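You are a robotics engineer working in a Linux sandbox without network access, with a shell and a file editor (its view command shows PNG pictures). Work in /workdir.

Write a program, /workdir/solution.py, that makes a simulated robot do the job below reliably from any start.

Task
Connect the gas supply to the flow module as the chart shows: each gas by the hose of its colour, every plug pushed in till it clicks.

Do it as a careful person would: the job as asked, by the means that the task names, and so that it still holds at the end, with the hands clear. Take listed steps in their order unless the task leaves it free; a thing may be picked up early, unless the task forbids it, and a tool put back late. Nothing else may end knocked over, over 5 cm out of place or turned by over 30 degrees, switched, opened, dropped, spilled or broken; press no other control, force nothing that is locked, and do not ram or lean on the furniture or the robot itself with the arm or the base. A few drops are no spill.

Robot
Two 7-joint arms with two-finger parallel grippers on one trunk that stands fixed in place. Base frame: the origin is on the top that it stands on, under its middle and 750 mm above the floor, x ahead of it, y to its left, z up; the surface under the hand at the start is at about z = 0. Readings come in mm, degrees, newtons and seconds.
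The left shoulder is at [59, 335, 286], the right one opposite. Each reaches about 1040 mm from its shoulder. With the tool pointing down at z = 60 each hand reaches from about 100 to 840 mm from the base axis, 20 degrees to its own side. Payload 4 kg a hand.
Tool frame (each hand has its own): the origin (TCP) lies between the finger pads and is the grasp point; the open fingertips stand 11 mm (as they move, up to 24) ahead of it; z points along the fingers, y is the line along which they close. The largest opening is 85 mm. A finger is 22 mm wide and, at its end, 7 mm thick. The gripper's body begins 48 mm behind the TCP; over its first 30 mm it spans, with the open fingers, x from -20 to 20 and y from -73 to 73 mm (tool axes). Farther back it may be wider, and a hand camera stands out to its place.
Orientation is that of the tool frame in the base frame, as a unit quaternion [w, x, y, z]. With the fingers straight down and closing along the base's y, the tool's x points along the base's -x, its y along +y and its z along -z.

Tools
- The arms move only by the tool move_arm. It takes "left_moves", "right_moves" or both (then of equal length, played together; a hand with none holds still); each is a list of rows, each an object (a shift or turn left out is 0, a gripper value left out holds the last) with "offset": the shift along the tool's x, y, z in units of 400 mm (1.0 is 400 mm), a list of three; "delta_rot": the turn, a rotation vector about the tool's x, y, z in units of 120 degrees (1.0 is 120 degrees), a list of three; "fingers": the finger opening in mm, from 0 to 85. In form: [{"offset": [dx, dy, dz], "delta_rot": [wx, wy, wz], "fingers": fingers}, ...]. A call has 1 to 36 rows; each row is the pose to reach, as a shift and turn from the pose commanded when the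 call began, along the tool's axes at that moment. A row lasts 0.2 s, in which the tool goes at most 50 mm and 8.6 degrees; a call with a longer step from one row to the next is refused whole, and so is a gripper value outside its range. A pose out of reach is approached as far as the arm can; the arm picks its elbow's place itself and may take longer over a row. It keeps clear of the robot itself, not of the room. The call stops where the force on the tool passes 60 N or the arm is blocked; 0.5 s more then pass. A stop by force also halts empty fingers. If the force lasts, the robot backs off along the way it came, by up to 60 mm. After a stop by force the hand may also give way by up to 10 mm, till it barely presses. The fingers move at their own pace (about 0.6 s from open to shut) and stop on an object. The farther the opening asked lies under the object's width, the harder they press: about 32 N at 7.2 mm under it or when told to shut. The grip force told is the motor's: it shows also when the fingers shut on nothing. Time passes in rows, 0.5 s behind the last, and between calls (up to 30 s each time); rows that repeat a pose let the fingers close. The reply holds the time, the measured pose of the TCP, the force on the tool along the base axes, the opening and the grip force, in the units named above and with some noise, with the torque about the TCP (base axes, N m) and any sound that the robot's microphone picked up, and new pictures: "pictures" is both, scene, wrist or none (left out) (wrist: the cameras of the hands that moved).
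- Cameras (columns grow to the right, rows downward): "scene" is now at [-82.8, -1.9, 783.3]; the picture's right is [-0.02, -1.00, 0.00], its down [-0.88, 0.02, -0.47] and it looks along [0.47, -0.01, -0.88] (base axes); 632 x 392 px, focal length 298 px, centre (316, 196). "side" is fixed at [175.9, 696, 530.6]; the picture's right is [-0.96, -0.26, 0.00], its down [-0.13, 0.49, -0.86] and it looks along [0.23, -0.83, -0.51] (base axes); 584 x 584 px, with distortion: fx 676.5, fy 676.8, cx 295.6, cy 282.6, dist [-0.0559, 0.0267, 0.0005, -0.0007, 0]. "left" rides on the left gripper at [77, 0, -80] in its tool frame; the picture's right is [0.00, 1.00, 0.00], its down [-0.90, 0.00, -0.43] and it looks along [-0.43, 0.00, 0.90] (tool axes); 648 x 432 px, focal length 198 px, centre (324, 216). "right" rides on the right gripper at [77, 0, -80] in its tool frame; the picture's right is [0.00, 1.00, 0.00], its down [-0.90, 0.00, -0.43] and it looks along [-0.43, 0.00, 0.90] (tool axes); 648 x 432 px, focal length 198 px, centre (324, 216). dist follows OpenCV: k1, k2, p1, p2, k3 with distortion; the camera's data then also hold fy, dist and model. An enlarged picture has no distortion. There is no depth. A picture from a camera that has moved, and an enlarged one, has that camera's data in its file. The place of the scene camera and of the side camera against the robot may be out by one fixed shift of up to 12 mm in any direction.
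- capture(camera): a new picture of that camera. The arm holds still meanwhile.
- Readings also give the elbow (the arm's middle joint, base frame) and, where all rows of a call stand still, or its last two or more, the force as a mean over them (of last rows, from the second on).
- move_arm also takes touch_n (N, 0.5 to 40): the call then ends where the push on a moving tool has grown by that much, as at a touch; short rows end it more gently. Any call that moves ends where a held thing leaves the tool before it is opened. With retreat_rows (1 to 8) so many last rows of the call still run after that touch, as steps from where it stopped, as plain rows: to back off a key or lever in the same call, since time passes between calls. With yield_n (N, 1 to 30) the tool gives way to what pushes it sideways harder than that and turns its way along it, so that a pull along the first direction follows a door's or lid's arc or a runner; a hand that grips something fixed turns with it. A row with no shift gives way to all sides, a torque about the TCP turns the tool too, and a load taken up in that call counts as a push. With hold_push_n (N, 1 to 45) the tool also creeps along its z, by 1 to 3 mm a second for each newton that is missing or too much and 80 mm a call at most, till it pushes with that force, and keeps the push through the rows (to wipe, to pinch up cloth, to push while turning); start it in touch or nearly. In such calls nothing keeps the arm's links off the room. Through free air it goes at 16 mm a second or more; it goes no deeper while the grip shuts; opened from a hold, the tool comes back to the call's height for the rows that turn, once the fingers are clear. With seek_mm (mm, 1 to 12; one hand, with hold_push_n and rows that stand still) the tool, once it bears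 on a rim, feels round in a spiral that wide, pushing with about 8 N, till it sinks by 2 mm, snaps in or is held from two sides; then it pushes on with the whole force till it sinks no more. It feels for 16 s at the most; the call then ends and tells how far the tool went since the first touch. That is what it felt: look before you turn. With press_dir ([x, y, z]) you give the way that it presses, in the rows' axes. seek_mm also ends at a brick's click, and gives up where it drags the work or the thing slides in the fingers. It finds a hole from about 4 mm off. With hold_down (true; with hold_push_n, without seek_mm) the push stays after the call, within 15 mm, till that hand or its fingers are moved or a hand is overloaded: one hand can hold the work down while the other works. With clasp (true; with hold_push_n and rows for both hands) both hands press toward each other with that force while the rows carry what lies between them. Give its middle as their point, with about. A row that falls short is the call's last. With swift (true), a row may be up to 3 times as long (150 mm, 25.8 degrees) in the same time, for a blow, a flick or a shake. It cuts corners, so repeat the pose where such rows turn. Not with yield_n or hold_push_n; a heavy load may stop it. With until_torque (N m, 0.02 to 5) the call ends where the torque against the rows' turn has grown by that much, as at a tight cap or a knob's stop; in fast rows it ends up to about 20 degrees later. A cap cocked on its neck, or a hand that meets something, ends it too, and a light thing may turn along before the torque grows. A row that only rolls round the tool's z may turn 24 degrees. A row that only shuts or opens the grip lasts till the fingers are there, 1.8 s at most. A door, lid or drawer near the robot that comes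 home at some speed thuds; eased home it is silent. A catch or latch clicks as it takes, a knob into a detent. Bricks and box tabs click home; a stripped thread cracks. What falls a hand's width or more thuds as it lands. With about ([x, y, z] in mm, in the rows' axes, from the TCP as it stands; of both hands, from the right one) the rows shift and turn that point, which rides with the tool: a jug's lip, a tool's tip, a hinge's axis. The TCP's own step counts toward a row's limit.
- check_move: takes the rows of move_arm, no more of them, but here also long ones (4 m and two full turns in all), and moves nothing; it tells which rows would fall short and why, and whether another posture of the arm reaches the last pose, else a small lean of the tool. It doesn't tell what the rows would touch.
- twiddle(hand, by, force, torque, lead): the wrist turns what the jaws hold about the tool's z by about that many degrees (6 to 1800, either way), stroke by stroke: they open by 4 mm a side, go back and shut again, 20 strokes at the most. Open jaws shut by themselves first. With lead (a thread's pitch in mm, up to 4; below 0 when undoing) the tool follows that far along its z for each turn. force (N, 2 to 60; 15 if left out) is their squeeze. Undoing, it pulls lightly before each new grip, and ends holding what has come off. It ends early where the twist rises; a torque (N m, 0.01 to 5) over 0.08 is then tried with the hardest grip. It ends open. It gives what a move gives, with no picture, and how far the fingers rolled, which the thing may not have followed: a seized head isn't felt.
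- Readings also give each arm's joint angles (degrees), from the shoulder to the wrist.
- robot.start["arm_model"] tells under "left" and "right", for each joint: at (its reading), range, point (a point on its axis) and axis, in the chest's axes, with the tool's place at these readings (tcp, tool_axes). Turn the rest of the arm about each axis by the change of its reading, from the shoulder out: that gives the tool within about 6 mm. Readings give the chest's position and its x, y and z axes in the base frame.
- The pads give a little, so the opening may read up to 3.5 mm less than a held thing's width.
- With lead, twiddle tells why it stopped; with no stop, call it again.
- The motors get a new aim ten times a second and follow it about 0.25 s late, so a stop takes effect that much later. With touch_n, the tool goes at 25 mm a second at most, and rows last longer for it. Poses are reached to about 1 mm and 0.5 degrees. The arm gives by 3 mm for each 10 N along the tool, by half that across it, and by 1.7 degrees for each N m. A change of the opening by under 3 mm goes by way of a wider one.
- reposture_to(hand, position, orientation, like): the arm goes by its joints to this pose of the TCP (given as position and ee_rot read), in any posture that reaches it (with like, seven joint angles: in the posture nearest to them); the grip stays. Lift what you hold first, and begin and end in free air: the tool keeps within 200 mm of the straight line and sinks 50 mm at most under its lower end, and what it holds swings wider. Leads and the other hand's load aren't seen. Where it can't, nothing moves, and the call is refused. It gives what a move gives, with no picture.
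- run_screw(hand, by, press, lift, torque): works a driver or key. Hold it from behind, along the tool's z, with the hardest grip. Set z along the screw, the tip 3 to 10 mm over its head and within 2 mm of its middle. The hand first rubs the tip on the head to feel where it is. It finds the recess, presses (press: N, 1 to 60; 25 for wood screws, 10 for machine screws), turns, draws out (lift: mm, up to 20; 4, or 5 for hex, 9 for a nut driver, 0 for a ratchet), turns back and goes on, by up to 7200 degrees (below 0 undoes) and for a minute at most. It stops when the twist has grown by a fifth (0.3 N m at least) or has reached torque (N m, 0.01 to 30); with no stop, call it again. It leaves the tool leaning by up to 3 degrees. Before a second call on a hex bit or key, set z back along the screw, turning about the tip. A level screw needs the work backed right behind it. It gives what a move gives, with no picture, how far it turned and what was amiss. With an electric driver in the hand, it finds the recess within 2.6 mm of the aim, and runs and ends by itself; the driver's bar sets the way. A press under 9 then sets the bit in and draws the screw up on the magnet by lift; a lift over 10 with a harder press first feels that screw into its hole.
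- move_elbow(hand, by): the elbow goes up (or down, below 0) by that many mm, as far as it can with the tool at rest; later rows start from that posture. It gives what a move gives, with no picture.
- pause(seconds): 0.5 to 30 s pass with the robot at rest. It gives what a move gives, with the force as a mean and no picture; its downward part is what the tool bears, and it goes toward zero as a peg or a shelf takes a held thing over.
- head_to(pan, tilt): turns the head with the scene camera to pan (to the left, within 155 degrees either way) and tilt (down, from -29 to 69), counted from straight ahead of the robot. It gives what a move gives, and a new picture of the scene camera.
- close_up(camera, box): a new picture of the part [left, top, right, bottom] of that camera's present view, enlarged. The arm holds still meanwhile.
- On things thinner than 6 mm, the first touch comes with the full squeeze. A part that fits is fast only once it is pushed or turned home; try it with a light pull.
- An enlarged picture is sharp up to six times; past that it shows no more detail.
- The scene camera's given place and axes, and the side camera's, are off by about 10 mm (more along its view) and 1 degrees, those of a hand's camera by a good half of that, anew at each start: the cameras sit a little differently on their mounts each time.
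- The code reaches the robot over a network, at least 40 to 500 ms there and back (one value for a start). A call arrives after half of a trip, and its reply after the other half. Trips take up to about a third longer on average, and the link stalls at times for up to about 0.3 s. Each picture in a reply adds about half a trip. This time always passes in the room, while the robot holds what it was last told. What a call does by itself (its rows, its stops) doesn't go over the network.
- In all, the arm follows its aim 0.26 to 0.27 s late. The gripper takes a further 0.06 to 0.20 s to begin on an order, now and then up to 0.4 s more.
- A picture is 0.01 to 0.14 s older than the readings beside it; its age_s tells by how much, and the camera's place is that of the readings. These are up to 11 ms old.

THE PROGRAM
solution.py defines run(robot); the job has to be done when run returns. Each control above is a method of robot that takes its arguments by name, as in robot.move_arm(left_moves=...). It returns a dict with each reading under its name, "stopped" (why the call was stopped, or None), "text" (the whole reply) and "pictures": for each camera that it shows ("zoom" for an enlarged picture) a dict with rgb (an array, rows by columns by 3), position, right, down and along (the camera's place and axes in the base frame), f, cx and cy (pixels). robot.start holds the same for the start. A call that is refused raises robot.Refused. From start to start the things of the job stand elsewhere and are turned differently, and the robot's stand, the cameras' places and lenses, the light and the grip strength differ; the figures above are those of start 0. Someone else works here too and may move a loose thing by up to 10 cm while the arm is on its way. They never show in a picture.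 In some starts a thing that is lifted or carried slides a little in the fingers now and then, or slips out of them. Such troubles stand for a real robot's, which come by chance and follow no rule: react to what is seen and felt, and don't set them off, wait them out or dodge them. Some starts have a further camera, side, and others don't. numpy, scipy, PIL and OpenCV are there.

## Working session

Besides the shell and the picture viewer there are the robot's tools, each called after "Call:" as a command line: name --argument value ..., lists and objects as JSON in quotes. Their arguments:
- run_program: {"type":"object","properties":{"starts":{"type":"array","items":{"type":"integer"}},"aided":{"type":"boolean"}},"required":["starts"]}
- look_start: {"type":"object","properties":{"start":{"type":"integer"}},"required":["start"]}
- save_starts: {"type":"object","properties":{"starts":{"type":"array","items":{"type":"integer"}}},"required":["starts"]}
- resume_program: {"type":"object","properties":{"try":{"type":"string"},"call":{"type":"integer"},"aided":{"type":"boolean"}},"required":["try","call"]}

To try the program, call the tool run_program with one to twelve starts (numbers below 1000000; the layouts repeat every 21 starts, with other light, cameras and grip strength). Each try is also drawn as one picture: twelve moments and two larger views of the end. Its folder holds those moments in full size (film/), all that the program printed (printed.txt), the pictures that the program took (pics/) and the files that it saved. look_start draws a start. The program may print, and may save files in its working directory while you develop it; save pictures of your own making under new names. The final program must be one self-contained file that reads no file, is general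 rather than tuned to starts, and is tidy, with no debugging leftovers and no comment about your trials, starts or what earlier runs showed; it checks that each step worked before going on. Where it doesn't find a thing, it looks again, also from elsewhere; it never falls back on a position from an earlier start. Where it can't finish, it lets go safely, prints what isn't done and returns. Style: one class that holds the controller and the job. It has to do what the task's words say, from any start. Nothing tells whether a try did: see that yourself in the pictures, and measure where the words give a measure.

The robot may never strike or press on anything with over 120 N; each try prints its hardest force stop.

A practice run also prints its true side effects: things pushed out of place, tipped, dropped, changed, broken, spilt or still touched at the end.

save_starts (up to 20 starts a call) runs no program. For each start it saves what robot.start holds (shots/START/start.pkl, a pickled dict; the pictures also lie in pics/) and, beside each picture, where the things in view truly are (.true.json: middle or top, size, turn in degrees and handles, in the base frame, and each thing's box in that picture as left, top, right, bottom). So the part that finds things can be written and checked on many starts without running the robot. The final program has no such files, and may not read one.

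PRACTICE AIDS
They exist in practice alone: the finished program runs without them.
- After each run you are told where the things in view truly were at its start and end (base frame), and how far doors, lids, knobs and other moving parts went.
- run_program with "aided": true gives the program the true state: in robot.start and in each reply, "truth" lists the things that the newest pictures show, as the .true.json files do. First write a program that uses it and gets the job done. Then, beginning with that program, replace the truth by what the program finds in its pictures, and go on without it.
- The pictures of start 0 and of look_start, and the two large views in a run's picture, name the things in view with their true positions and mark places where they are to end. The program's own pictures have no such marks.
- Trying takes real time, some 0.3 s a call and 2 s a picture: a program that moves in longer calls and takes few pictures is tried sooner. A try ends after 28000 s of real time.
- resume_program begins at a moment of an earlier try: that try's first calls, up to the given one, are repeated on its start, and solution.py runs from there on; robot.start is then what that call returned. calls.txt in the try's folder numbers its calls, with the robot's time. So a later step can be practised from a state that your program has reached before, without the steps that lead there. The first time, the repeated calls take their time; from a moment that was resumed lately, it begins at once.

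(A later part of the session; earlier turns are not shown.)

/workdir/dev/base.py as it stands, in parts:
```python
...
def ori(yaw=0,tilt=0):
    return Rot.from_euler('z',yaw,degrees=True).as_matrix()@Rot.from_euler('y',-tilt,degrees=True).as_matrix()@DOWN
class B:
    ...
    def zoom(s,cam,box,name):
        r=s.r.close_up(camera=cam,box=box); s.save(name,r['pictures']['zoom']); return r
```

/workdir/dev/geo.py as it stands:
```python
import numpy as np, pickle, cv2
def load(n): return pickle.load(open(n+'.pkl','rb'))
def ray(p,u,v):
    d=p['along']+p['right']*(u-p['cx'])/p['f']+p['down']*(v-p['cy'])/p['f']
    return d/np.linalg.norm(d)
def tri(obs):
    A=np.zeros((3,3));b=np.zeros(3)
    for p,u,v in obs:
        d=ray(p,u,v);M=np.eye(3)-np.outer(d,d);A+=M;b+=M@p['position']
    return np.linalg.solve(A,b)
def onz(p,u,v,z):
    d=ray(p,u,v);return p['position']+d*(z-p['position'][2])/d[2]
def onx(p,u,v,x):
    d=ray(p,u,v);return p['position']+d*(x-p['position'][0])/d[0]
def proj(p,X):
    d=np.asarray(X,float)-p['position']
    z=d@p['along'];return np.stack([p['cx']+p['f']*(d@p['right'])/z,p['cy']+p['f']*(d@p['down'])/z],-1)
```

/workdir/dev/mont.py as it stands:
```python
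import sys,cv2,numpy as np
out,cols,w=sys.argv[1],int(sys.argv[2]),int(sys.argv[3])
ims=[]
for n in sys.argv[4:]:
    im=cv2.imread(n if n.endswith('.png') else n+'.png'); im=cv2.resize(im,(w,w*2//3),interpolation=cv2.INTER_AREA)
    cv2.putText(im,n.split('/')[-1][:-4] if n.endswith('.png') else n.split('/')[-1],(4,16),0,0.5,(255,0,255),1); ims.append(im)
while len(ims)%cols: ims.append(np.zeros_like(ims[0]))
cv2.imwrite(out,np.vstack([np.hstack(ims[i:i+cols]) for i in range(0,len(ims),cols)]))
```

Call:
run_program --starts '[0]' --aided true

```text
start 0: the program ran to its end; ended at 55 s after 49 calls; force stops 0; side effects: gas blue hose a is still touched; picture: runs/005_start0/film.png
truly, at the start (base frame, mm): brown hose middle [336.0, -364.0, 4.0]; brown hose plug middle [327.0, -201.0, 7.0], turned -58.0 degrees; brown hose plug middle [369.0, -202.0, 7.0], turned -30.0 degrees; red hose middle [368.0, 268.0, 3.0]; red hose plug middle [338.0, 107.0, 7.0], turned -3.0 degrees; red hose plug middle [378.0, 105.0, 7.0], turned -3.0 degrees; blue hose middle [336.0, -249.0, 3.0]; blue hose plug middle [275.0, -98.0, 7.0], turned 11.0 degrees; blue hose plug middle [314.0, -85.0, 7.0], turned 16.0 degrees; green hose middle [327.0, 100.0, 4.0]; green hose plug middle [373.0, -22.0, 7.0], turned -19.0 degrees; green hose plug middle [409.0, -35.0, 7.0], turned 160.0 degrees; yellow hose middle [221.0, 111.0, 3.0]; yellow hose plug middle [152.0, -38.0, 7.0], turned 162.0 degrees; yellow hose plug middle [190.0, -50.0, 7.0], turned 162.0 degrees
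truly, at the end (base frame, mm): brown hose middle [311.0, -322.0, 3.0]; brown hose plug middle [321.0, -145.0, 7.0], turned -21.0 degrees; brown hose plug middle [388.0, -190.0, 7.0], turned 169.0 degrees; red hose middle [368.0, 268.0, 3.0]; red hose plug middle [338.0, 107.0, 7.0], turned -3.0 degrees; red hose plug middle [378.0, 105.0, 7.0], turned -3.0 degrees; blue hose middle [322.0, -39.0, 7.0]; blue hose plug middle [399.0, 158.0, 38.0], turned -52.0 degrees; blue hose plug middle [348.0, -36.0, 7.0], turned -148.0 degrees; green hose middle [327.0, 100.0, 4.0]; green hose plug middle [373.0, -22.0, 7.0], turned -19.0 degrees; green hose plug middle [409.0, -35.0, 7.0], turned 160.0 degrees; yellow hose middle [221.0, 111.0, 3.0]; yellow hose plug middle [152.0, -38.0, 7.0], turned 162.0 degrees; yellow hose plug middle [190.0, -50.0, 7.0], turned 162.0 degrees; purple banded collection tube middle [320.0, -565.0, 48.0], turned -90.0 degrees
8.8] [-8.0, 1.1, 2.2] [0.05, 0.09, 0.05] 13.9 None []
4 [387.8, 157.9, 58.8] [-11.7, -0.7, 1.0] [-0.05, 0.22, -0.01] 13.9 None []
5 [388.0, 158.0, 58.6] [-14.2, -0.8, 1.6] [-0.02, 0.21, 0.0] 13.9 None []
6 [388.5, 158.2, 57.7] [-18.0, -0.7, 2.4] [-0.03, 0.28, 0.01] 13.9 None []
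7 [388.9, 158.4, 57.4] [-23.1, -2.1, 3.4] [-0.04, 0.4, -0.06] 13.9 None []
8 [389.5, 158.6, 56.8] [-24.4, -2.0, 1.9] [-0.02, 0.45, -0.04] 13.9 None []
9 [389.6, 158.7, 56.7] [-27.8, -1.9, 2.6] [-0.03, 0.47, -0.05] 13.9 None []
10 [389.6, 158.8, 56.0] [-32.4, -1.4, 4.8] [-0.06, 0.44, -0.1] 13.9 None []
11 [396.7, 159.1, 54.5] [-24.5, -2.2, 1.5] [-0.02, 0.41, -0.01] 13.6 None []
clock: 45.1
left_position: [396.7, 159.1, 54.5]
left_ee_rot: [0.09, 0.008, 0.996, 0.003]
left_ft_force: [-24.5, -2.2, 1.5]
left_moment: [-0.02, 0.41, -0.01]
left_grip_width: 13.6
left_grip_force: 31.9
left_joint angles: [23.4, 30.8, -10.5, 127.3, 39.6, 17.6, 111.4]
left_elbow: [259.2, 249.5, 647.5]
right_position: [301.3, -448.7, 302.7]
right_ee_rot: [-0.001, 0.343, 0.939, 0.0]
right_ft_force: [-0.4, -0.9, 0.0]
right_moment: [0.02, -0.03, 0.02]
right_grip_width: 85.2
right_grip_force: 0.0
right_joint angles: [-43.2, -3.9, -15.5, 111.0, -1.1, 72.9, 168.0]
right_elbow: [35.4, -315.0, 704.4]
left joints allow a turn about the tool's z of: [90.0, -360.0]
chest position: [0.2, 0.0, 285.8]
chest axes: [[1.0, 0.0, 0.0], [0.0, 1.0, 0.0], [0.0, 0.0, 1.0]]
head pan, tilt: [-1.4, 61.9]
[('brown hose plug', [321.0, -144.0, 7.0], 174.0, 90), ('brown hose plug', [386.0, -190.0, 7.0], 163.0, 90), ('red hose plug', [338.0, 107.0, 7.0], -3.0, 90), ('red hose plug', [378.0, 105.0, 7.0], -3.0, 90), ('blue hose plug', [399.0, 159.0, 34.0], -57.0, 97), ('blue hose plug', [348.0, -36.0, 7.0], -148.0, 90), ('green hose plug', [373.0, -22.0, 7.0], -19.0, 90), ('green hose plug', [409.0, -35.0, 7.0], 160.0, 90), ('yellow hose plug', [152.0, -38.0, 7.0], 162.0, 90), ('yellow hose plug', [190.0, -50.0, 7.0], 162.0, 90)]
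0 [396.7, 159.0, 54.5] [-18.9, -0.1, -1.4] [-0.01, 0.41, 0.01] 13.6 None []
1 [396.6, 159.0, 54.7] [-16.2, -0.9, -1.9] [-0.01, 0.37, 0.01] 13.6 None []
2 [396.5, 159.1, 55.0] [-13.2, -1.4, -3.5] [-0.02, 0.34, -0.08] 13.6 None []
3 [396.3, 158.6, 55.9] [-10.0, 1.1, -2.8] [-0.01, 0.29, 0.03] 13.6 None []
4 [396.0, 158.4, 56.9] [-7.1, 0.9, -3.1] [0.01, 0.19, 0.04] 13.6 None []
5 [396.0, 158.1, 57.8] [-5.9, -2.1, -1.4] [0.01, 0.14, -0.02] 13.6 None []
6 [395.9, 158.0, 58.3] [-2.9, -0.3, -1.6] [0.0, 0.07, -0.02] 13.6 None []
```

```bash
cd /workdir/runs; d=$(ls -d 0* | tail -1); echo $d; cd $d; cut -c1-700 printed.txt | grep -v "^right_\|^chest\|^head\|elbow"; python3 /workdir/dev/mont.py /tmp/a.png 3 480 g0 g1 g2 g3 g4 g5 s5 g6 s6 g7 s7 g8
```

```text
005_start0
right go [ 300 -450  300] -> [300.9, -449.2, 302.7] [-0.001, 0.344, 0.939, 0.0] [-43.3, -3.9, -15.4, 111.0, -1.1, 72.9, 168.1] None [-0.1, -0.1, -0.1] 85.2
left go [ 277.2 -109.    96.8] -> [277.1, -109.1, 96.9] [-0.067, 0.77, -0.629, -0.081] [67.9, 45.0, 4.6, 80.8, -0.2, 66.0, 14.2] None [-0.3, 0.8, 0.8] 30.0
left go [ 277.2 -109.    34.8] -> [277.7, -107.8, 35.8] [-0.065, 0.77, -0.63, -0.08] [68.2, 50.1, 5.5, 83.7, -1.6, 57.8, 15.2] None [-0.1, 0.0, 0.1] 30.0
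left go [ 277.2 -109.    21.8] -> [276.7, -110.9, 25.4] [-0.065, 0.77, -0.63, -0.079] [68.3, 51.3, 5.3, 83.4, -1.6, 56.9, 15.0] stopped in row 8 (left hand): the force on the tool changed by as much as was asked; the commanded pose now lies on the row's line, as far along as the tool got [-0.1, 0.6, -0.3] 30.0
clock: 13.0
left_position: [276.7, -110.9, 25.4]
left_ee_rot: [-0.065, 0.77, -0.63, -0.079]
left_ft_force: [-0.1, 0.6, -0.3]
left_moment: [0.02, 0.0, 0.0]
left_grip_width: 30.0
left_grip_force: 0.0
left_joint angles: [68.3, 51.3, 5.3, 83.4, -1.6, 56.9, 15.0]
left joints allow a turn about the tool's z of: [200.0, -230.0]
stopped in row 8 (left hand): the force on the tool changed by as much as was asked; the commanded pose now lies on the row's line, as far along as the tool got
left go [ 277.2 -109.    26.8] -> [278.2, -109.5, 27.2] [-0.068, 0.772, -0.626, -0.082] [68.3, 51.3, 5.5, 83.0, -1.6, 57.7, 14.7] None [0.4, -0.5, -0.9] 30.0
clock: 16.8
left_position: [277.8, -109.6, 27.2]
left_ee_rot: [-0.066, 0.772, -0.627, -0.084]
left_ft_force: [0.0, -0.1, -0.1]
left_mean force: [-0.17, 0.21, 0.19]
left_moment: [0.03, -0.01, -0.01]
left_grip_width: 13.9
left_grip_force: 31.4
left_joint angles: [68.1, 51.3, 5.3, 82.8, -1.7, 57.9, 14.9]
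left joints allow a turn about the tool's z of: [200.0, -230.0]
left go [ 277.2 -109.   106.8] -> [277.5, -107.0, 105.7] [-0.065, 0.769, -0.63, -0.081] [67.9, 44.0, 5.0, 81.0, -0.6, 66.7, 15.0] None [-0.1, 0.2, -0.7] 13.9
left go [338.3 156.6 109.8] -> [337.0, 153.9, 109.2] [0.106, 0.001, 0.994, 0.001] [28.5, 18.1, -13.6, 133.6, 32.9, 22.9, 109.1] None [-0.5, 0.3, 0.1] 13.9
left go [380.3 156.6  59.8] -> [380.8, 157.2, 63.3] [0.104, -0.001, 0.995, -0.003] [28.5, 27.8, -6.5, 131.0, 40.7, 14.6, 107.0] None [0.2, -1.0, -0.4] 13.9
left go [380.3 156.6  59.8] -> [380.9, 157.2, 59.9] [0.105, 0.003, 0.994, 0.001] [29.7, 28.4, -5.4, 130.9, 41.5, 14.3, 106.3] None [-0.1, 0.1, -0.2] 13.9
0 [382.9, 158.1, 59.5] [0.3, 0.3, 0.5] [0.01, 0.0, 0.04] 13.9 None []
1 [386.4, 157.8, 59.8] [-0.3, -0.4, -0.5] [-0.01, -0.01, 0.01] 13.9 None []
2 [387.7, 158.0, 59.7] [-1.9, -1.2, -0.3] [-0.05, 0.04, -0.01] 13.9 None []
3 [387.7, 157.7, 58.8] [-8.0, 1.1, 2.2] [0.05, 0.09, 0.05] 13.9 None []
4 [387.8, 157.9, 58.8] [-11.7, -0.7, 1.0] [-0.05, 0.22, -0.01] 13.9 None []
5 [388.0, 158.0, 58.6] [-14.2, -0.8, 1.6] [-0.02, 0.21, 0.0] 13.9 None []
6 [388.5, 158.2, 57.7] [-18.0, -0.7, 2.4] [-0.03, 0.28, 0.01] 13.9 None []
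7 [388.9, 158.4, 57.4] [-23.1, -2.1, 3.4] [-0.04, 0.4, -0.06] 13.9 None []
8 [389.5, 158.6, 56.8] [-24.4, -2.0, 1.9] [-0.02, 0.45, -0.04] 13.9 None []
9 [389.6, 158.7, 56.7] [-27.8, -1.9, 2.6] [-0.03, 0.47, -0.05] 13.9 None []
10 [389.6, 158.8, 56.0] [-32.4, -1.4, 4.8] [-0.06, 0.44, -0.1] 13.9 None []
11 [396.7, 159.1, 54.5] [-24.5, -2.2, 1.5] [-0.02, 0.41, -0.01] 13.6 None []
clock: 45.1
left_position: [396.7, 159.1, 54.5]
left_ee_rot: [0.09, 0.008, 0.996, 0.003]
left_ft_force: [-24.5, -2.2, 1.5]
left_moment: [-0.02, 0.41, -0.01]
left_grip_width: 13.6
left_grip_force: 31.9
left_joint angles: [23.4, 30.8, -10.5, 127.3, 39.6, 17.6, 111.4]
left joints allow a turn about the tool's z of: [90.0, -360.0]
[('brown hose plug', [321.0, -144.0, 7.0], 174.0, 90), ('brown hose plug', [386.0, -190.0, 7.0], 163.0, 90), ('red hose plug', [338.0, 107.0, 7.0], -3.0, 90), ('red hose plug', [378.0, 105.0, 7.0], -3.0, 90), ('blue hose plug', [399.0, 159.0, 34.0], -57.0, 97), ('blue hose plug', [348.0, -36.0, 7.0], -148.0, 90), ('green hose plug', [373.0, -22.0, 7.0], -19.0, 90), ('green hose plug', [409.0, -35.0, 7.0], 160.0, 90), ('yellow hose plug', [152.0, -38.0, 7.0], 162.0, 90), ('yellow hose plug', [190.0, -50.0, 7.0], 162.0, 90)]
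0 [396.7, 159.0, 54.5] [-18.9, -0.1, -1.4] [-0.01, 0.41, 0.01] 13.6 None []
1 [396.6, 159.0, 54.7] [-16.2, -0.9, -1.9] [-0.01, 0.37, 0.01] 13.6 None []
2 [396.5, 159.1, 55.0] [-13.2, -1.4, -3.5] [-0.02, 0.34, -0.08] 13.6 None []
3 [396.3, 158.6, 55.9] [-10.0, 1.1, -2.8] [-0.01, 0.29, 0.03] 13.6 None []
4 [396.0, 158.4, 56.9] [-7.1, 0.9, -3.1] [0.01, 0.19, 0.04] 13.6 None []
5 [396.0, 158.1, 57.8] [-5.9, -2.1, -1.4] [0.01, 0.14, -0.02] 13.6 None []
6 [395.9, 158.0, 58.3] [-2.9, -0.3, -1.6] [0.0, 0.07, -0.02] 13.6 None []
```

View /tmp/a.png

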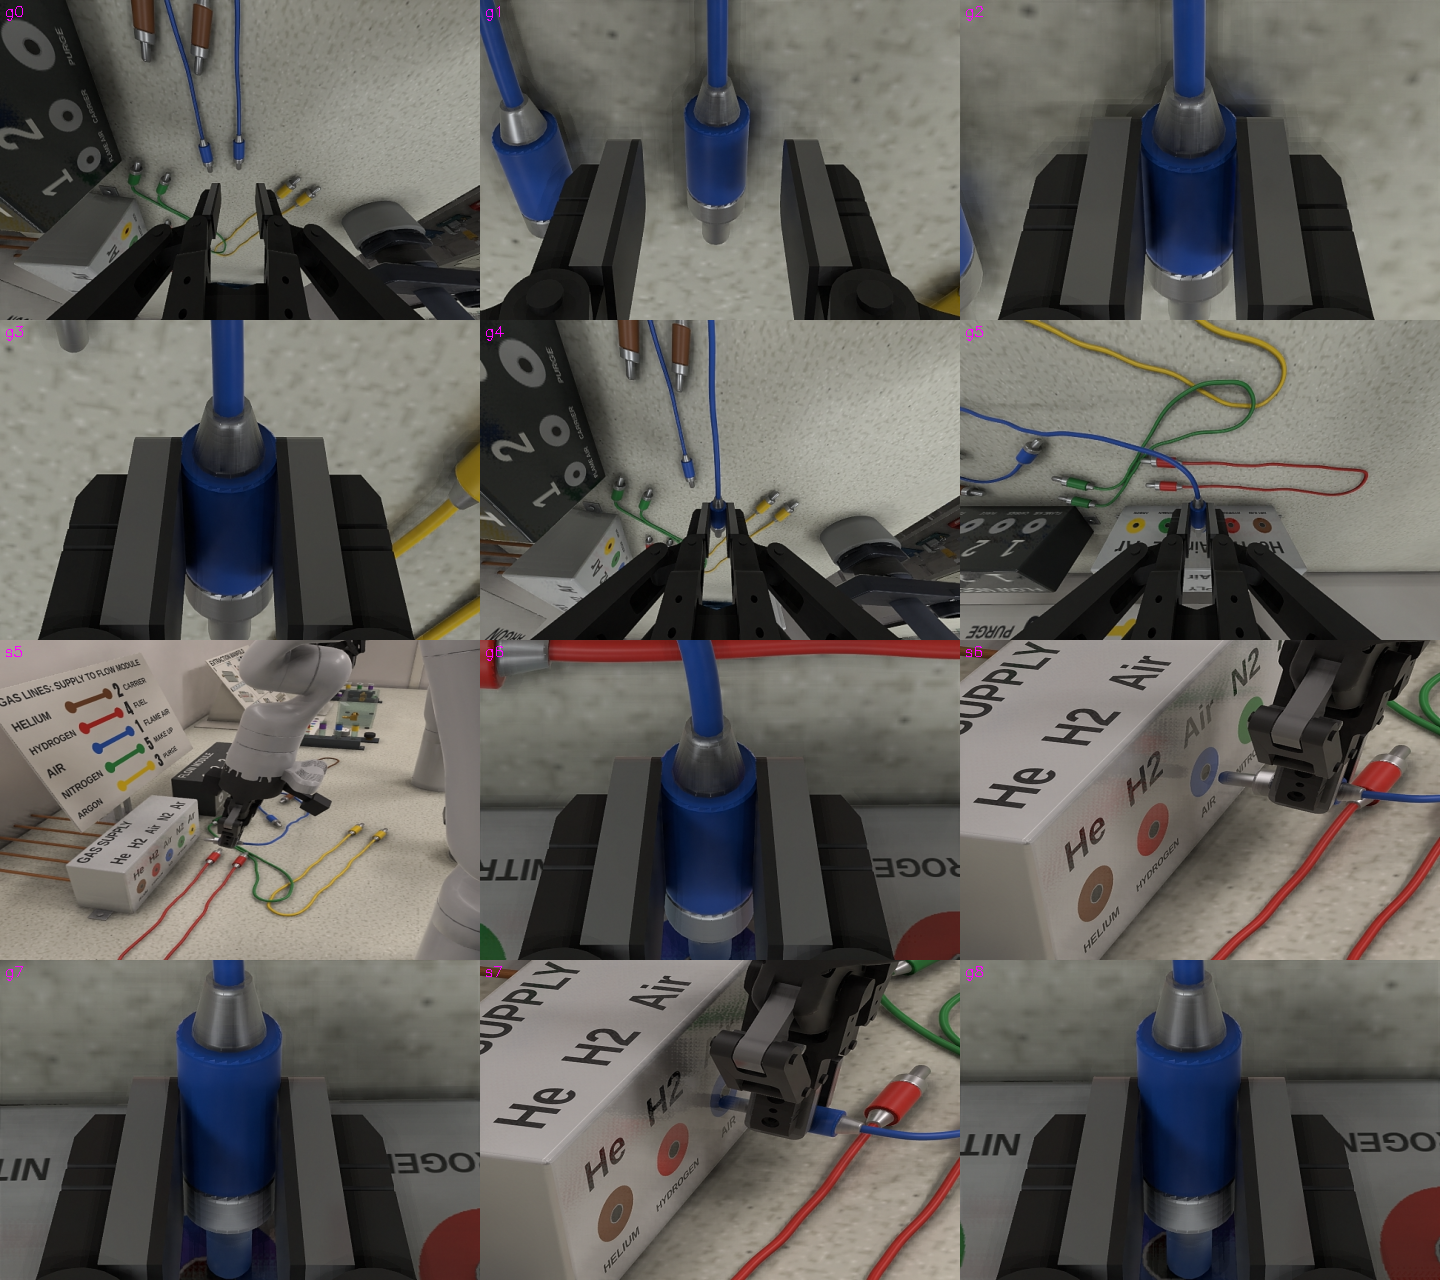

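```bash
cd /workdir && sed -n 18,30p runs/005_start0/calls.txt | tr '\n' ';'; cat > dev/e4.py <<'EOF'
def tr(b):
    r=b.r.capture(camera='scene')
    print([(t['name'],t['centre'],t.get('yaw'),t.get('tilt')) for t in r['truth'] if 'blue hose plug' in t['name']])
def still(b,h,n=2,**k):
    b.last=b.r.move_arm(**{h+'_moves':[{'offset':[0,0,0]}]*n},**k); return b.last
def show(b):
    print([x for x in b.last['text'].split('\n') if not x.startswith(('right','chest','head','left_el','left_jo','left joints'))])
def run(robot):
    b=B(robot); R=ori(0,12)
    still(b,'left'); show(b)
    b.last=robot.move_arm(left_moves=[{'offset':(R.T@[5,1,0]/400).tolist()}]*2); show(b)
    still(b,'left',2,hold_push_n=22,seek_mm=4,press_dir=(R.T@[1,0,0]).tolist()); show(b); print(list(b.last))
    b.zoom('left',[270,220,378,310],'g7')
    b.zoom('side',[130,330,280,480],'s7')
    tr(b)
    for k in range(9):
        b.last=robot.move_arm(left_moves=[{'offset':(R.T@[-2,0,0]/400).tolist()}]*2)
        show(b)
    b.zoom('left',[270,220,378,310],'g8')
EOF
cat dev/base.py dev/e4.py > solution.py
```

```text
18 25.0 s move_arm;19 25.2 s capture;20 25.6 s capture;21 27.5 s move_arm;22 28.6 s move_arm;23 29.5 s move_arm;24 30.7 s move_arm;25 30.9 s close_up;26 31.2 s close_up;27 32.5 s move_arm;28 33.7 s move_arm;29 34.8 s move_arm;30 35.9 s move_arm;
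```

Call:
resume_program --try "runs/005_start0" --call 24 --aided true

```text
start 0: the program ran to its end; ended at 51 s after 16 calls; force stops 0; side effects: gas blue hose a is still touched; picture: runs/006_start0/film.png
truly, at the start (base frame, mm): brown hose middle [336.0, -364.0, 4.0]; brown hose plug middle [327.0, -201.0, 7.0], turned -58.0 degrees; brown hose plug middle [369.0, -202.0, 7.0], turned -30.0 degrees; red hose middle [368.0, 268.0, 3.0]; red hose plug middle [338.0, 107.0, 7.0], turned -3.0 degrees; red hose plug middle [378.0, 105.0, 7.0], turned -3.0 degrees; blue hose middle [336.0, -249.0, 3.0]; blue hose plug middle [275.0, -98.0, 7.0], turned 11.0 degrees; blue hose plug middle [314.0, -85.0, 7.0], turned 16.0 degrees; green hose middle [327.0, 100.0, 4.0]; green hose plug middle [373.0, -22.0, 7.0], turned -19.0 degrees; green hose plug middle [409.0, -35.0, 7.0], turned 160.0 degrees; yellow hose middle [221.0, 111.0, 3.0]; yellow hose plug middle [152.0, -38.0, 7.0], turned 162.0 degrees; yellow hose plug middle [190.0, -50.0, 7.0], turned 162.0 degrees
truly, at the end (base frame, mm): brown hose middle [309.0, -322.0, 3.0]; brown hose plug middle [321.0, -144.0, 7.0], turned 169.0 degrees; brown hose plug middle [386.0, -190.0, 7.0], turned 163.0 degrees; red hose middle [368.0, 268.0, 3.0]; red hose plug middle [338.0, 107.0, 7.0], turned -3.0 degrees; red hose plug middle [378.0, 105.0, 7.0], turned -3.0 degrees; blue hose middle [319.0, -41.0, 10.0]; blue hose plug middle [394.0, 156.0, 40.0], turned -93.0 degrees; blue hose plug middle [348.0, -36.0, 7.0], turned -149.0 degrees; green hose middle [327.0, 100.0, 4.0]; green hose plug middle [373.0, -22.0, 7.0], turned -19.0 degrees; green hose plug middle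 [409.0, -35.0, 7.0], turned 160.0 degrees; yellow hose middle [221.0, 111.0, 3.0]; yellow hose plug middle [152.0, -38.0, 7.0], turned 162.0 degrees; yellow hose plug middle [190.0, -50.0, 7.0], turned 162.0 degrees; purple banded collection tube middle [320.0, -565.0, 48.0], turned -90.0 degrees
 angles', 'left_elbow', 'right_position', 'right_ee_rot', 'right_ft_force', 'right_mean force', 'right_moment', 'right_grip_width', 'right_grip_force', 'right_joint angles', 'right_elbow', "left joints allow a turn about the tool's z of", 'the left tool went since the first touch', 'chest position', 'chest axes', 'head pan, tilt', 'heard', 'stopped in row 2 (left hand)', 'truth', 'pictures']
[('blue hose plug', [413.0, 155.0, 40.0], -91.0, 90), ('blue hose plug', [348.0, -36.0, 7.0], -149.0, 90)]
['clock: 41.5', 'left_position: [403.3, 154.7, 60.7]', 'left_ee_rot: [0.074, -0.001, 0.997, 0.01]', 'left_ft_force: [4.1, 0.2, -3.4]', 'left_moment: [0.02, -0.02, 0.03]', 'left_grip_width: 14.0', 'left_grip_force: 31.7']
['clock: 42.6', 'left_position: [403.2, 154.5, 60.7]', 'left_ee_rot: [0.076, -0.002, 0.997, 0.01]', 'left_ft_force: [8.7, 1.6, -5.2]', 'left_moment: [0.01, -0.03, 0.07]', 'left_grip_width: 14.0', 'left_grip_force: 31.7']
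['clock: 43.8', 'left_position: [402.1, 154.8, 60.8]', 'left_ee_rot: [0.077, -0.001, 0.997, 0.009]', 'left_ft_force: [9.3, -0.4, -5.7]', 'left_moment: [0.01, -0.03, 0.0]', 'left_grip_width: 14.0', 'left_grip_force: 31.2']
['clock: 44.9', 'left_position: [399.8, 154.5, 60.7]', 'left_ee_rot: [0.077, -0.001, 0.997, 0.009]', 'left_ft_force: [9.8, -0.6, -6.4]', 'left_moment: [-0.01, -0.07, 0.01]', 'left_grip_width: 14.0', 'left_grip_force: 32.0']
['clock: 46.1', 'left_position: [394.7, 154.8, 60.9]', 'left_ee_rot: [0.074, 0.0, 0.997, 0.009]', 'left_ft_force: [3.4, -0.3, -3.0]', 'left_moment: [-0.03, 0.05, 0.02]', 'left_grip_width: 14.0', 'left_grip_force: 32.2']
['clock: 47.2', 'left_position: [390.9, 155.1, 61.7]', 'left_ee_rot: [0.072, 0.0, 0.997, 0.009]', 'left_ft_force: [-0.1, -0.5, -2.1]', 'left_moment: [-0.01, 0.06, 0.0]', 'left_grip_width: 14.0', 'left_grip_force: 31.9', 'heard: pop']
['clock: 48.4', 'left_position: [389.0, 155.2, 63.1]', 'left_ee_rot: [0.074, 0.0, 0.997, 0.01]', 'left_ft_force: [-0.5, -1.2, 0.2]', 'left_moment: [0.01, 0.0, -0.01]', 'left_grip_width: 14.0', 'left_grip_force: 32.1']
['clock: 49.5', 'left_position: [386.8, 154.9, 62.4]', 'left_ee_rot: [0.073, 0.0, 0.997, 0.01]', 'left_ft_force: [-0.7, -0.2, 0.7]', 'left_moment: [-0.01, 0.0, 0.03]', 'left_grip_width: 14.0', 'left_grip_force: 31.9']
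['clock: 50.6', 'left_position: [384.7, 154.9, 61.3]', 'left_ee_rot: [0.073, 0.0, 0.997, 0.01]', 'left_ft_force: [-0.2, 0.2, -0.8]', 'left_moment: [-0.03, 0.01, -0.01]', 'left_grip_width: 14.0', 'left_grip_force: 32.1']
```

```bash
cd /workdir/runs; d=$(ls -d 0* | tail -1); echo $d; cd $d; cut -c1-900 printed.txt | head -8; python3 /workdir/dev/mont.py /tmp/a.png 3 480 g7 s7 g8
```

```text
006_start0
['clock: 31.8', 'left_position: [381.1, 157.2, 60.0]', 'left_ee_rot: [0.105, 0.003, 0.995, 0.001]', 'left_ft_force: [-0.5, 0.6, -0.4]', 'left_mean force: [0.16, -0.42, -0.37]', 'left_moment: [0.02, 0.02, 0.01]', 'left_grip_width: 14.0', 'left_grip_force: 31.8']
['clock: 33.0', 'left_position: [386.1, 158.0, 59.8]', 'left_ee_rot: [0.105, 0.003, 0.995, 0.001]', 'left_ft_force: [-0.6, 0.0, 0.2]', 'left_moment: [0.03, -0.01, 0.03]', 'left_grip_width: 14.0', 'left_grip_force: 31.9']
['clock: 39.3', 'left_position: [403.3, 154.7, 60.8]', 'left_ee_rot: [0.073, 0.0, 0.997, 0.009]', 'left_ft_force: [-1.2, 0.0, -0.3]', 'left_mean force: [-8.3, -0.15, 0.68]', 'left_moment: [-0.03, 0.03, 0.01]', 'left_grip_width: 14.0', 'left_grip_force: 31.8', 'the left tool went since the first touch: [15.7, -3.4, 1.1]', 'heard: snap', 'stopped in row 2 (left hand): it sank and bears again, or is held from two sides; the commanded pose is now the measured one']
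['stopped', 'text', 'clock', 'left_position', 'left_ee_rot', 'left_ft_force', 'left_mean force', 'left_moment', 'left_grip_width', 'left_grip_force', 'left_joint angles', 'left_elbow', 'right_position', 'right_ee_rot', 'right_ft_force', 'right_mean force', 'right_moment', 'right_grip_width', 'right_grip_force', 'right_joint angles', 'right_elbow', "left joints allow a turn about the tool's z of", 'the left tool went since the first touch', 'chest position', 'chest axes', 'head pan, tilt', 'heard', 'stopped in row 2 (left hand)', 'truth', 'pictures']
[('blue hose plug', [413.0, 155.0, 40.0], -91.0, 90), ('blue hose plug', [348.0, -36.0, 7.0], -149.0, 90)]
['clock: 41.5', 'left_position: [403.3, 154.7, 60.7]', 'left_ee_rot: [0.074, -0.001, 0.997, 0.01]', 'left_ft_force: [4.1, 0.2, -3.4]', 'left_moment: [0.02, -0.02, 0.03]', 'left_grip_width: 14.0', 'left_grip_force: 31.7']
['clock: 42.6', 'left_position: [403.2, 154.5, 60.7]', 'left_ee_rot: [0.076, -0.002, 0.997, 0.01]', 'left_ft_force: [8.7, 1.6, -5.2]', 'left_moment: [0.01, -0.03, 0.07]', 'left_grip_width: 14.0', 'left_grip_force: 31.7']
['clock: 43.8', 'left_position: [402.1, 154.8, 60.8]', 'left_ee_rot: [0.077, -0.001, 0.997, 0.009]', 'left_ft_force: [9.3, -0.4, -5.7]', 'left_moment: [0.01, -0.03, 0.0]', 'left_grip_width: 14.0', 'left_grip_force: 31.2']
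```

View /tmp/a.png

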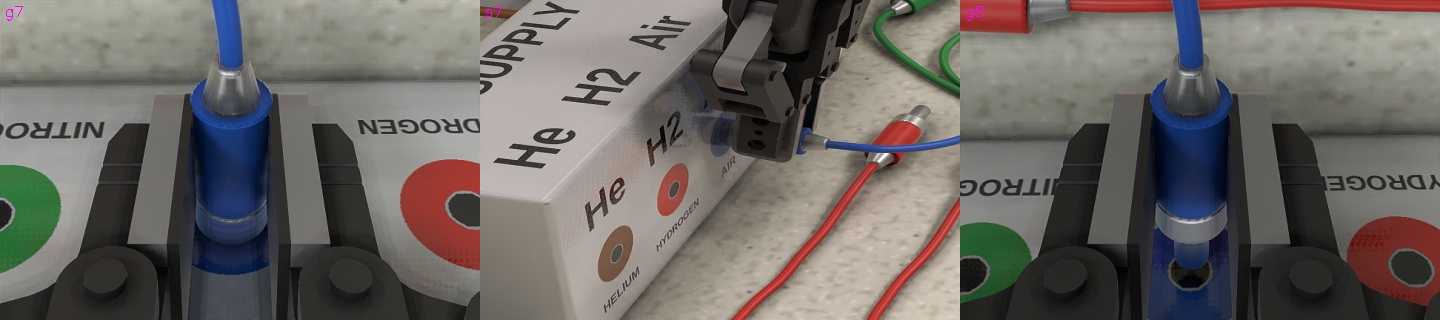

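```bash
cd /workdir; ls . dev runs; python3 - <<'EOF'
import json,pickle,numpy as np,cv2,sys,colorsys
sys.path.insert(0,'dev')
from geo import *
rows={}
for s in list(range(20))+list(range(21,40)):
    d=pickle.load(open(f'shots/{s}/start.pkl','rb'))
    for cam in ('left','right'):
        p=d['pictures'][cam]; im=p['rgb'].astype(np.float32)
        xs,ys=np.meshgrid(np.arange(200,400,4.),np.arange(-300,300,4.))
        uv=proj(p,np.stack([xs,ys,0*xs],-1)).reshape(-1,2).astype(int)
        ok=(uv[:,0]>=0)&(uv[:,0]<648)&(uv[:,1]>=0)&(uv[:,1]<250)
        w=np.median(im[uv[ok,1],uv[ok,0]],0)
        rows.setdefault('table',[]).append(w)
        hsv=cv2.cvtColor(im/w/2,cv2.COLOR_RGB2HSV)
        for t in json.load(open(f'shots/{s}/pics/000_{cam}.true.json'))['things']:
            if 'plug' not in t['name']: continue
            u,v=proj(p,t['centre']).astype(int)
            if not(10<u<638 and 10<v<250) or abs(u-324)>150: continue
            P=hsv[v-8:v+9,u-8:u+9].reshape(-1,3); P=P[np.argsort(-P[:,1]*P[:,2])[:20]]
            P[:,0]=(P[:,0]+60)%360-60
            rows.setdefault(t['name'],[]).append(np.median(P,0)*[1,1,2])
np.set_printoptions(precision=2,suppress=True,linewidth=200)
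for k,v in rows.items(): print(k,len(v),*[np.percentile(np.array(v)[:,i],[0,3,50,97,100]) for i in range(3)])
EOF
```

```text
.:
dev
pics
runs
shots
solution.py
start0

dev:
base.py
e1.py
e2.py
e3.py
e4.py
geo.py
mont.py
t1.py
t2.py

runs:
003_start0
004_start0
005_start0
006_start0
table 78 [134.   140.62 172.5  215.07 232.  ] [130.   136.17 168.5  215.38 227.  ] [117.   124.62 154.   201.   221.  ]
red hose plug 139 [-1.55 -1.45 -0.49  0.92  1.23] [0.37 0.59 0.63 0.72 0.75] [0.72 0.82 0.99 1.07 1.14]
blue hose plug 121 [223.74 224.19 225.03 226.03 226.63] [0.59 0.61 0.65 0.71 0.72] [0.79 0.87 0.97 1.05 1.11]
green hose plug 124 [127.86 132.9  134.95 136.32 136.79] [0.23 0.46 0.5  0.56 0.58] [0.48 0.57 0.74 0.79 0.81]
brown hose plug 70 [ 16.15  16.79  18.79  22.22 230.81] [0.39 0.4  0.46 0.52 0.55] [0.48 0.51 0.62 0.66 0.66]
yellow hose plug 37 [46.28 46.71 47.76 48.68 48.77] [0.66 0.68 0.72 0.78 0.79] [0.91 0.91 1.16 1.23 1.23]
```

```bash
cd /workdir/runs; cat > /workdir/dev/t3.py <<'EOF'
import sys; sys.path.insert(0,'/workdir/dev')
from geo import *
from scipy.spatial.transform import Rotation as Rot
def corr(p,x=np.array([1.15,-1.62,-1.17,.41,.22,-.18])):
    R=np.stack([p['right'],p['down'],p['along']],1)
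    R2=R@Rot.from_rotvec(x[3:6],degrees=True).as_matrix()
    return dict(p,position=p['position']+R@x[:3],right=R2[:,0],down=R2[:,1],along=R2[:,2])
def strip(p,c,yaw):
    # plane through the plug's axis, square to the line of sight
    u=np.array([np.cos(np.radians(yaw)),np.sin(np.radians(yaw)),0]); e=np.array(c)-p['position']; n=np.cross(u,e); n/=np.linalg.norm(n)
    a,l=np.meshgrid(np.arange(-35,35,.05),np.arange(-11,11,.05))
    uv=proj(p,np.array(c)+a[...,None]*u+l[...,None]*n).astype(np.float32)
    im=cv2.remap(p['rgb'][:,:,::-1],uv[...,0]-.5,uv[...,1]-.5,cv2.INTER_CUBIC)
    for k in range(0,70): cv2.line(im,(k*20,0),(k*20,25 if k%5==0 else 10),(0,255,255),1)
    for k in range(0,22): cv2.line(im,(0,k*20),(25 if k%5==1 else 10,k*20),(0,255,255),1)
    return im
cv2.imwrite('/tmp/a.png',np.vstack([strip(corr(load('003_start0/l2z')),(338,107,7),-93),strip(corr(load('003_start0/l3z')),(314,-85,7),106)]))
l1,l2,l5=[corr(load('003_start0/'+n)) for n in ('l1','l2','l5')]
print('top corner',onx(l1,897-648,735-432,425.5),onx(l2,227,1254-864,425.5),'back',onz(l1,908-648,783-432,92))
print('chart bottom', tri([(l1,672-648,803-432),(l5,200,1132-864)]))
EOF
python3 /workdir/dev/t3.py
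```

```text
top corner [425.5         34.5048469   99.82885641] [425.5         35.53456448  99.64655837] back [510.14246921  31.04249322  92.        ]
chart bottom [ 518.47973671 -217.69819132  108.89456995]
```

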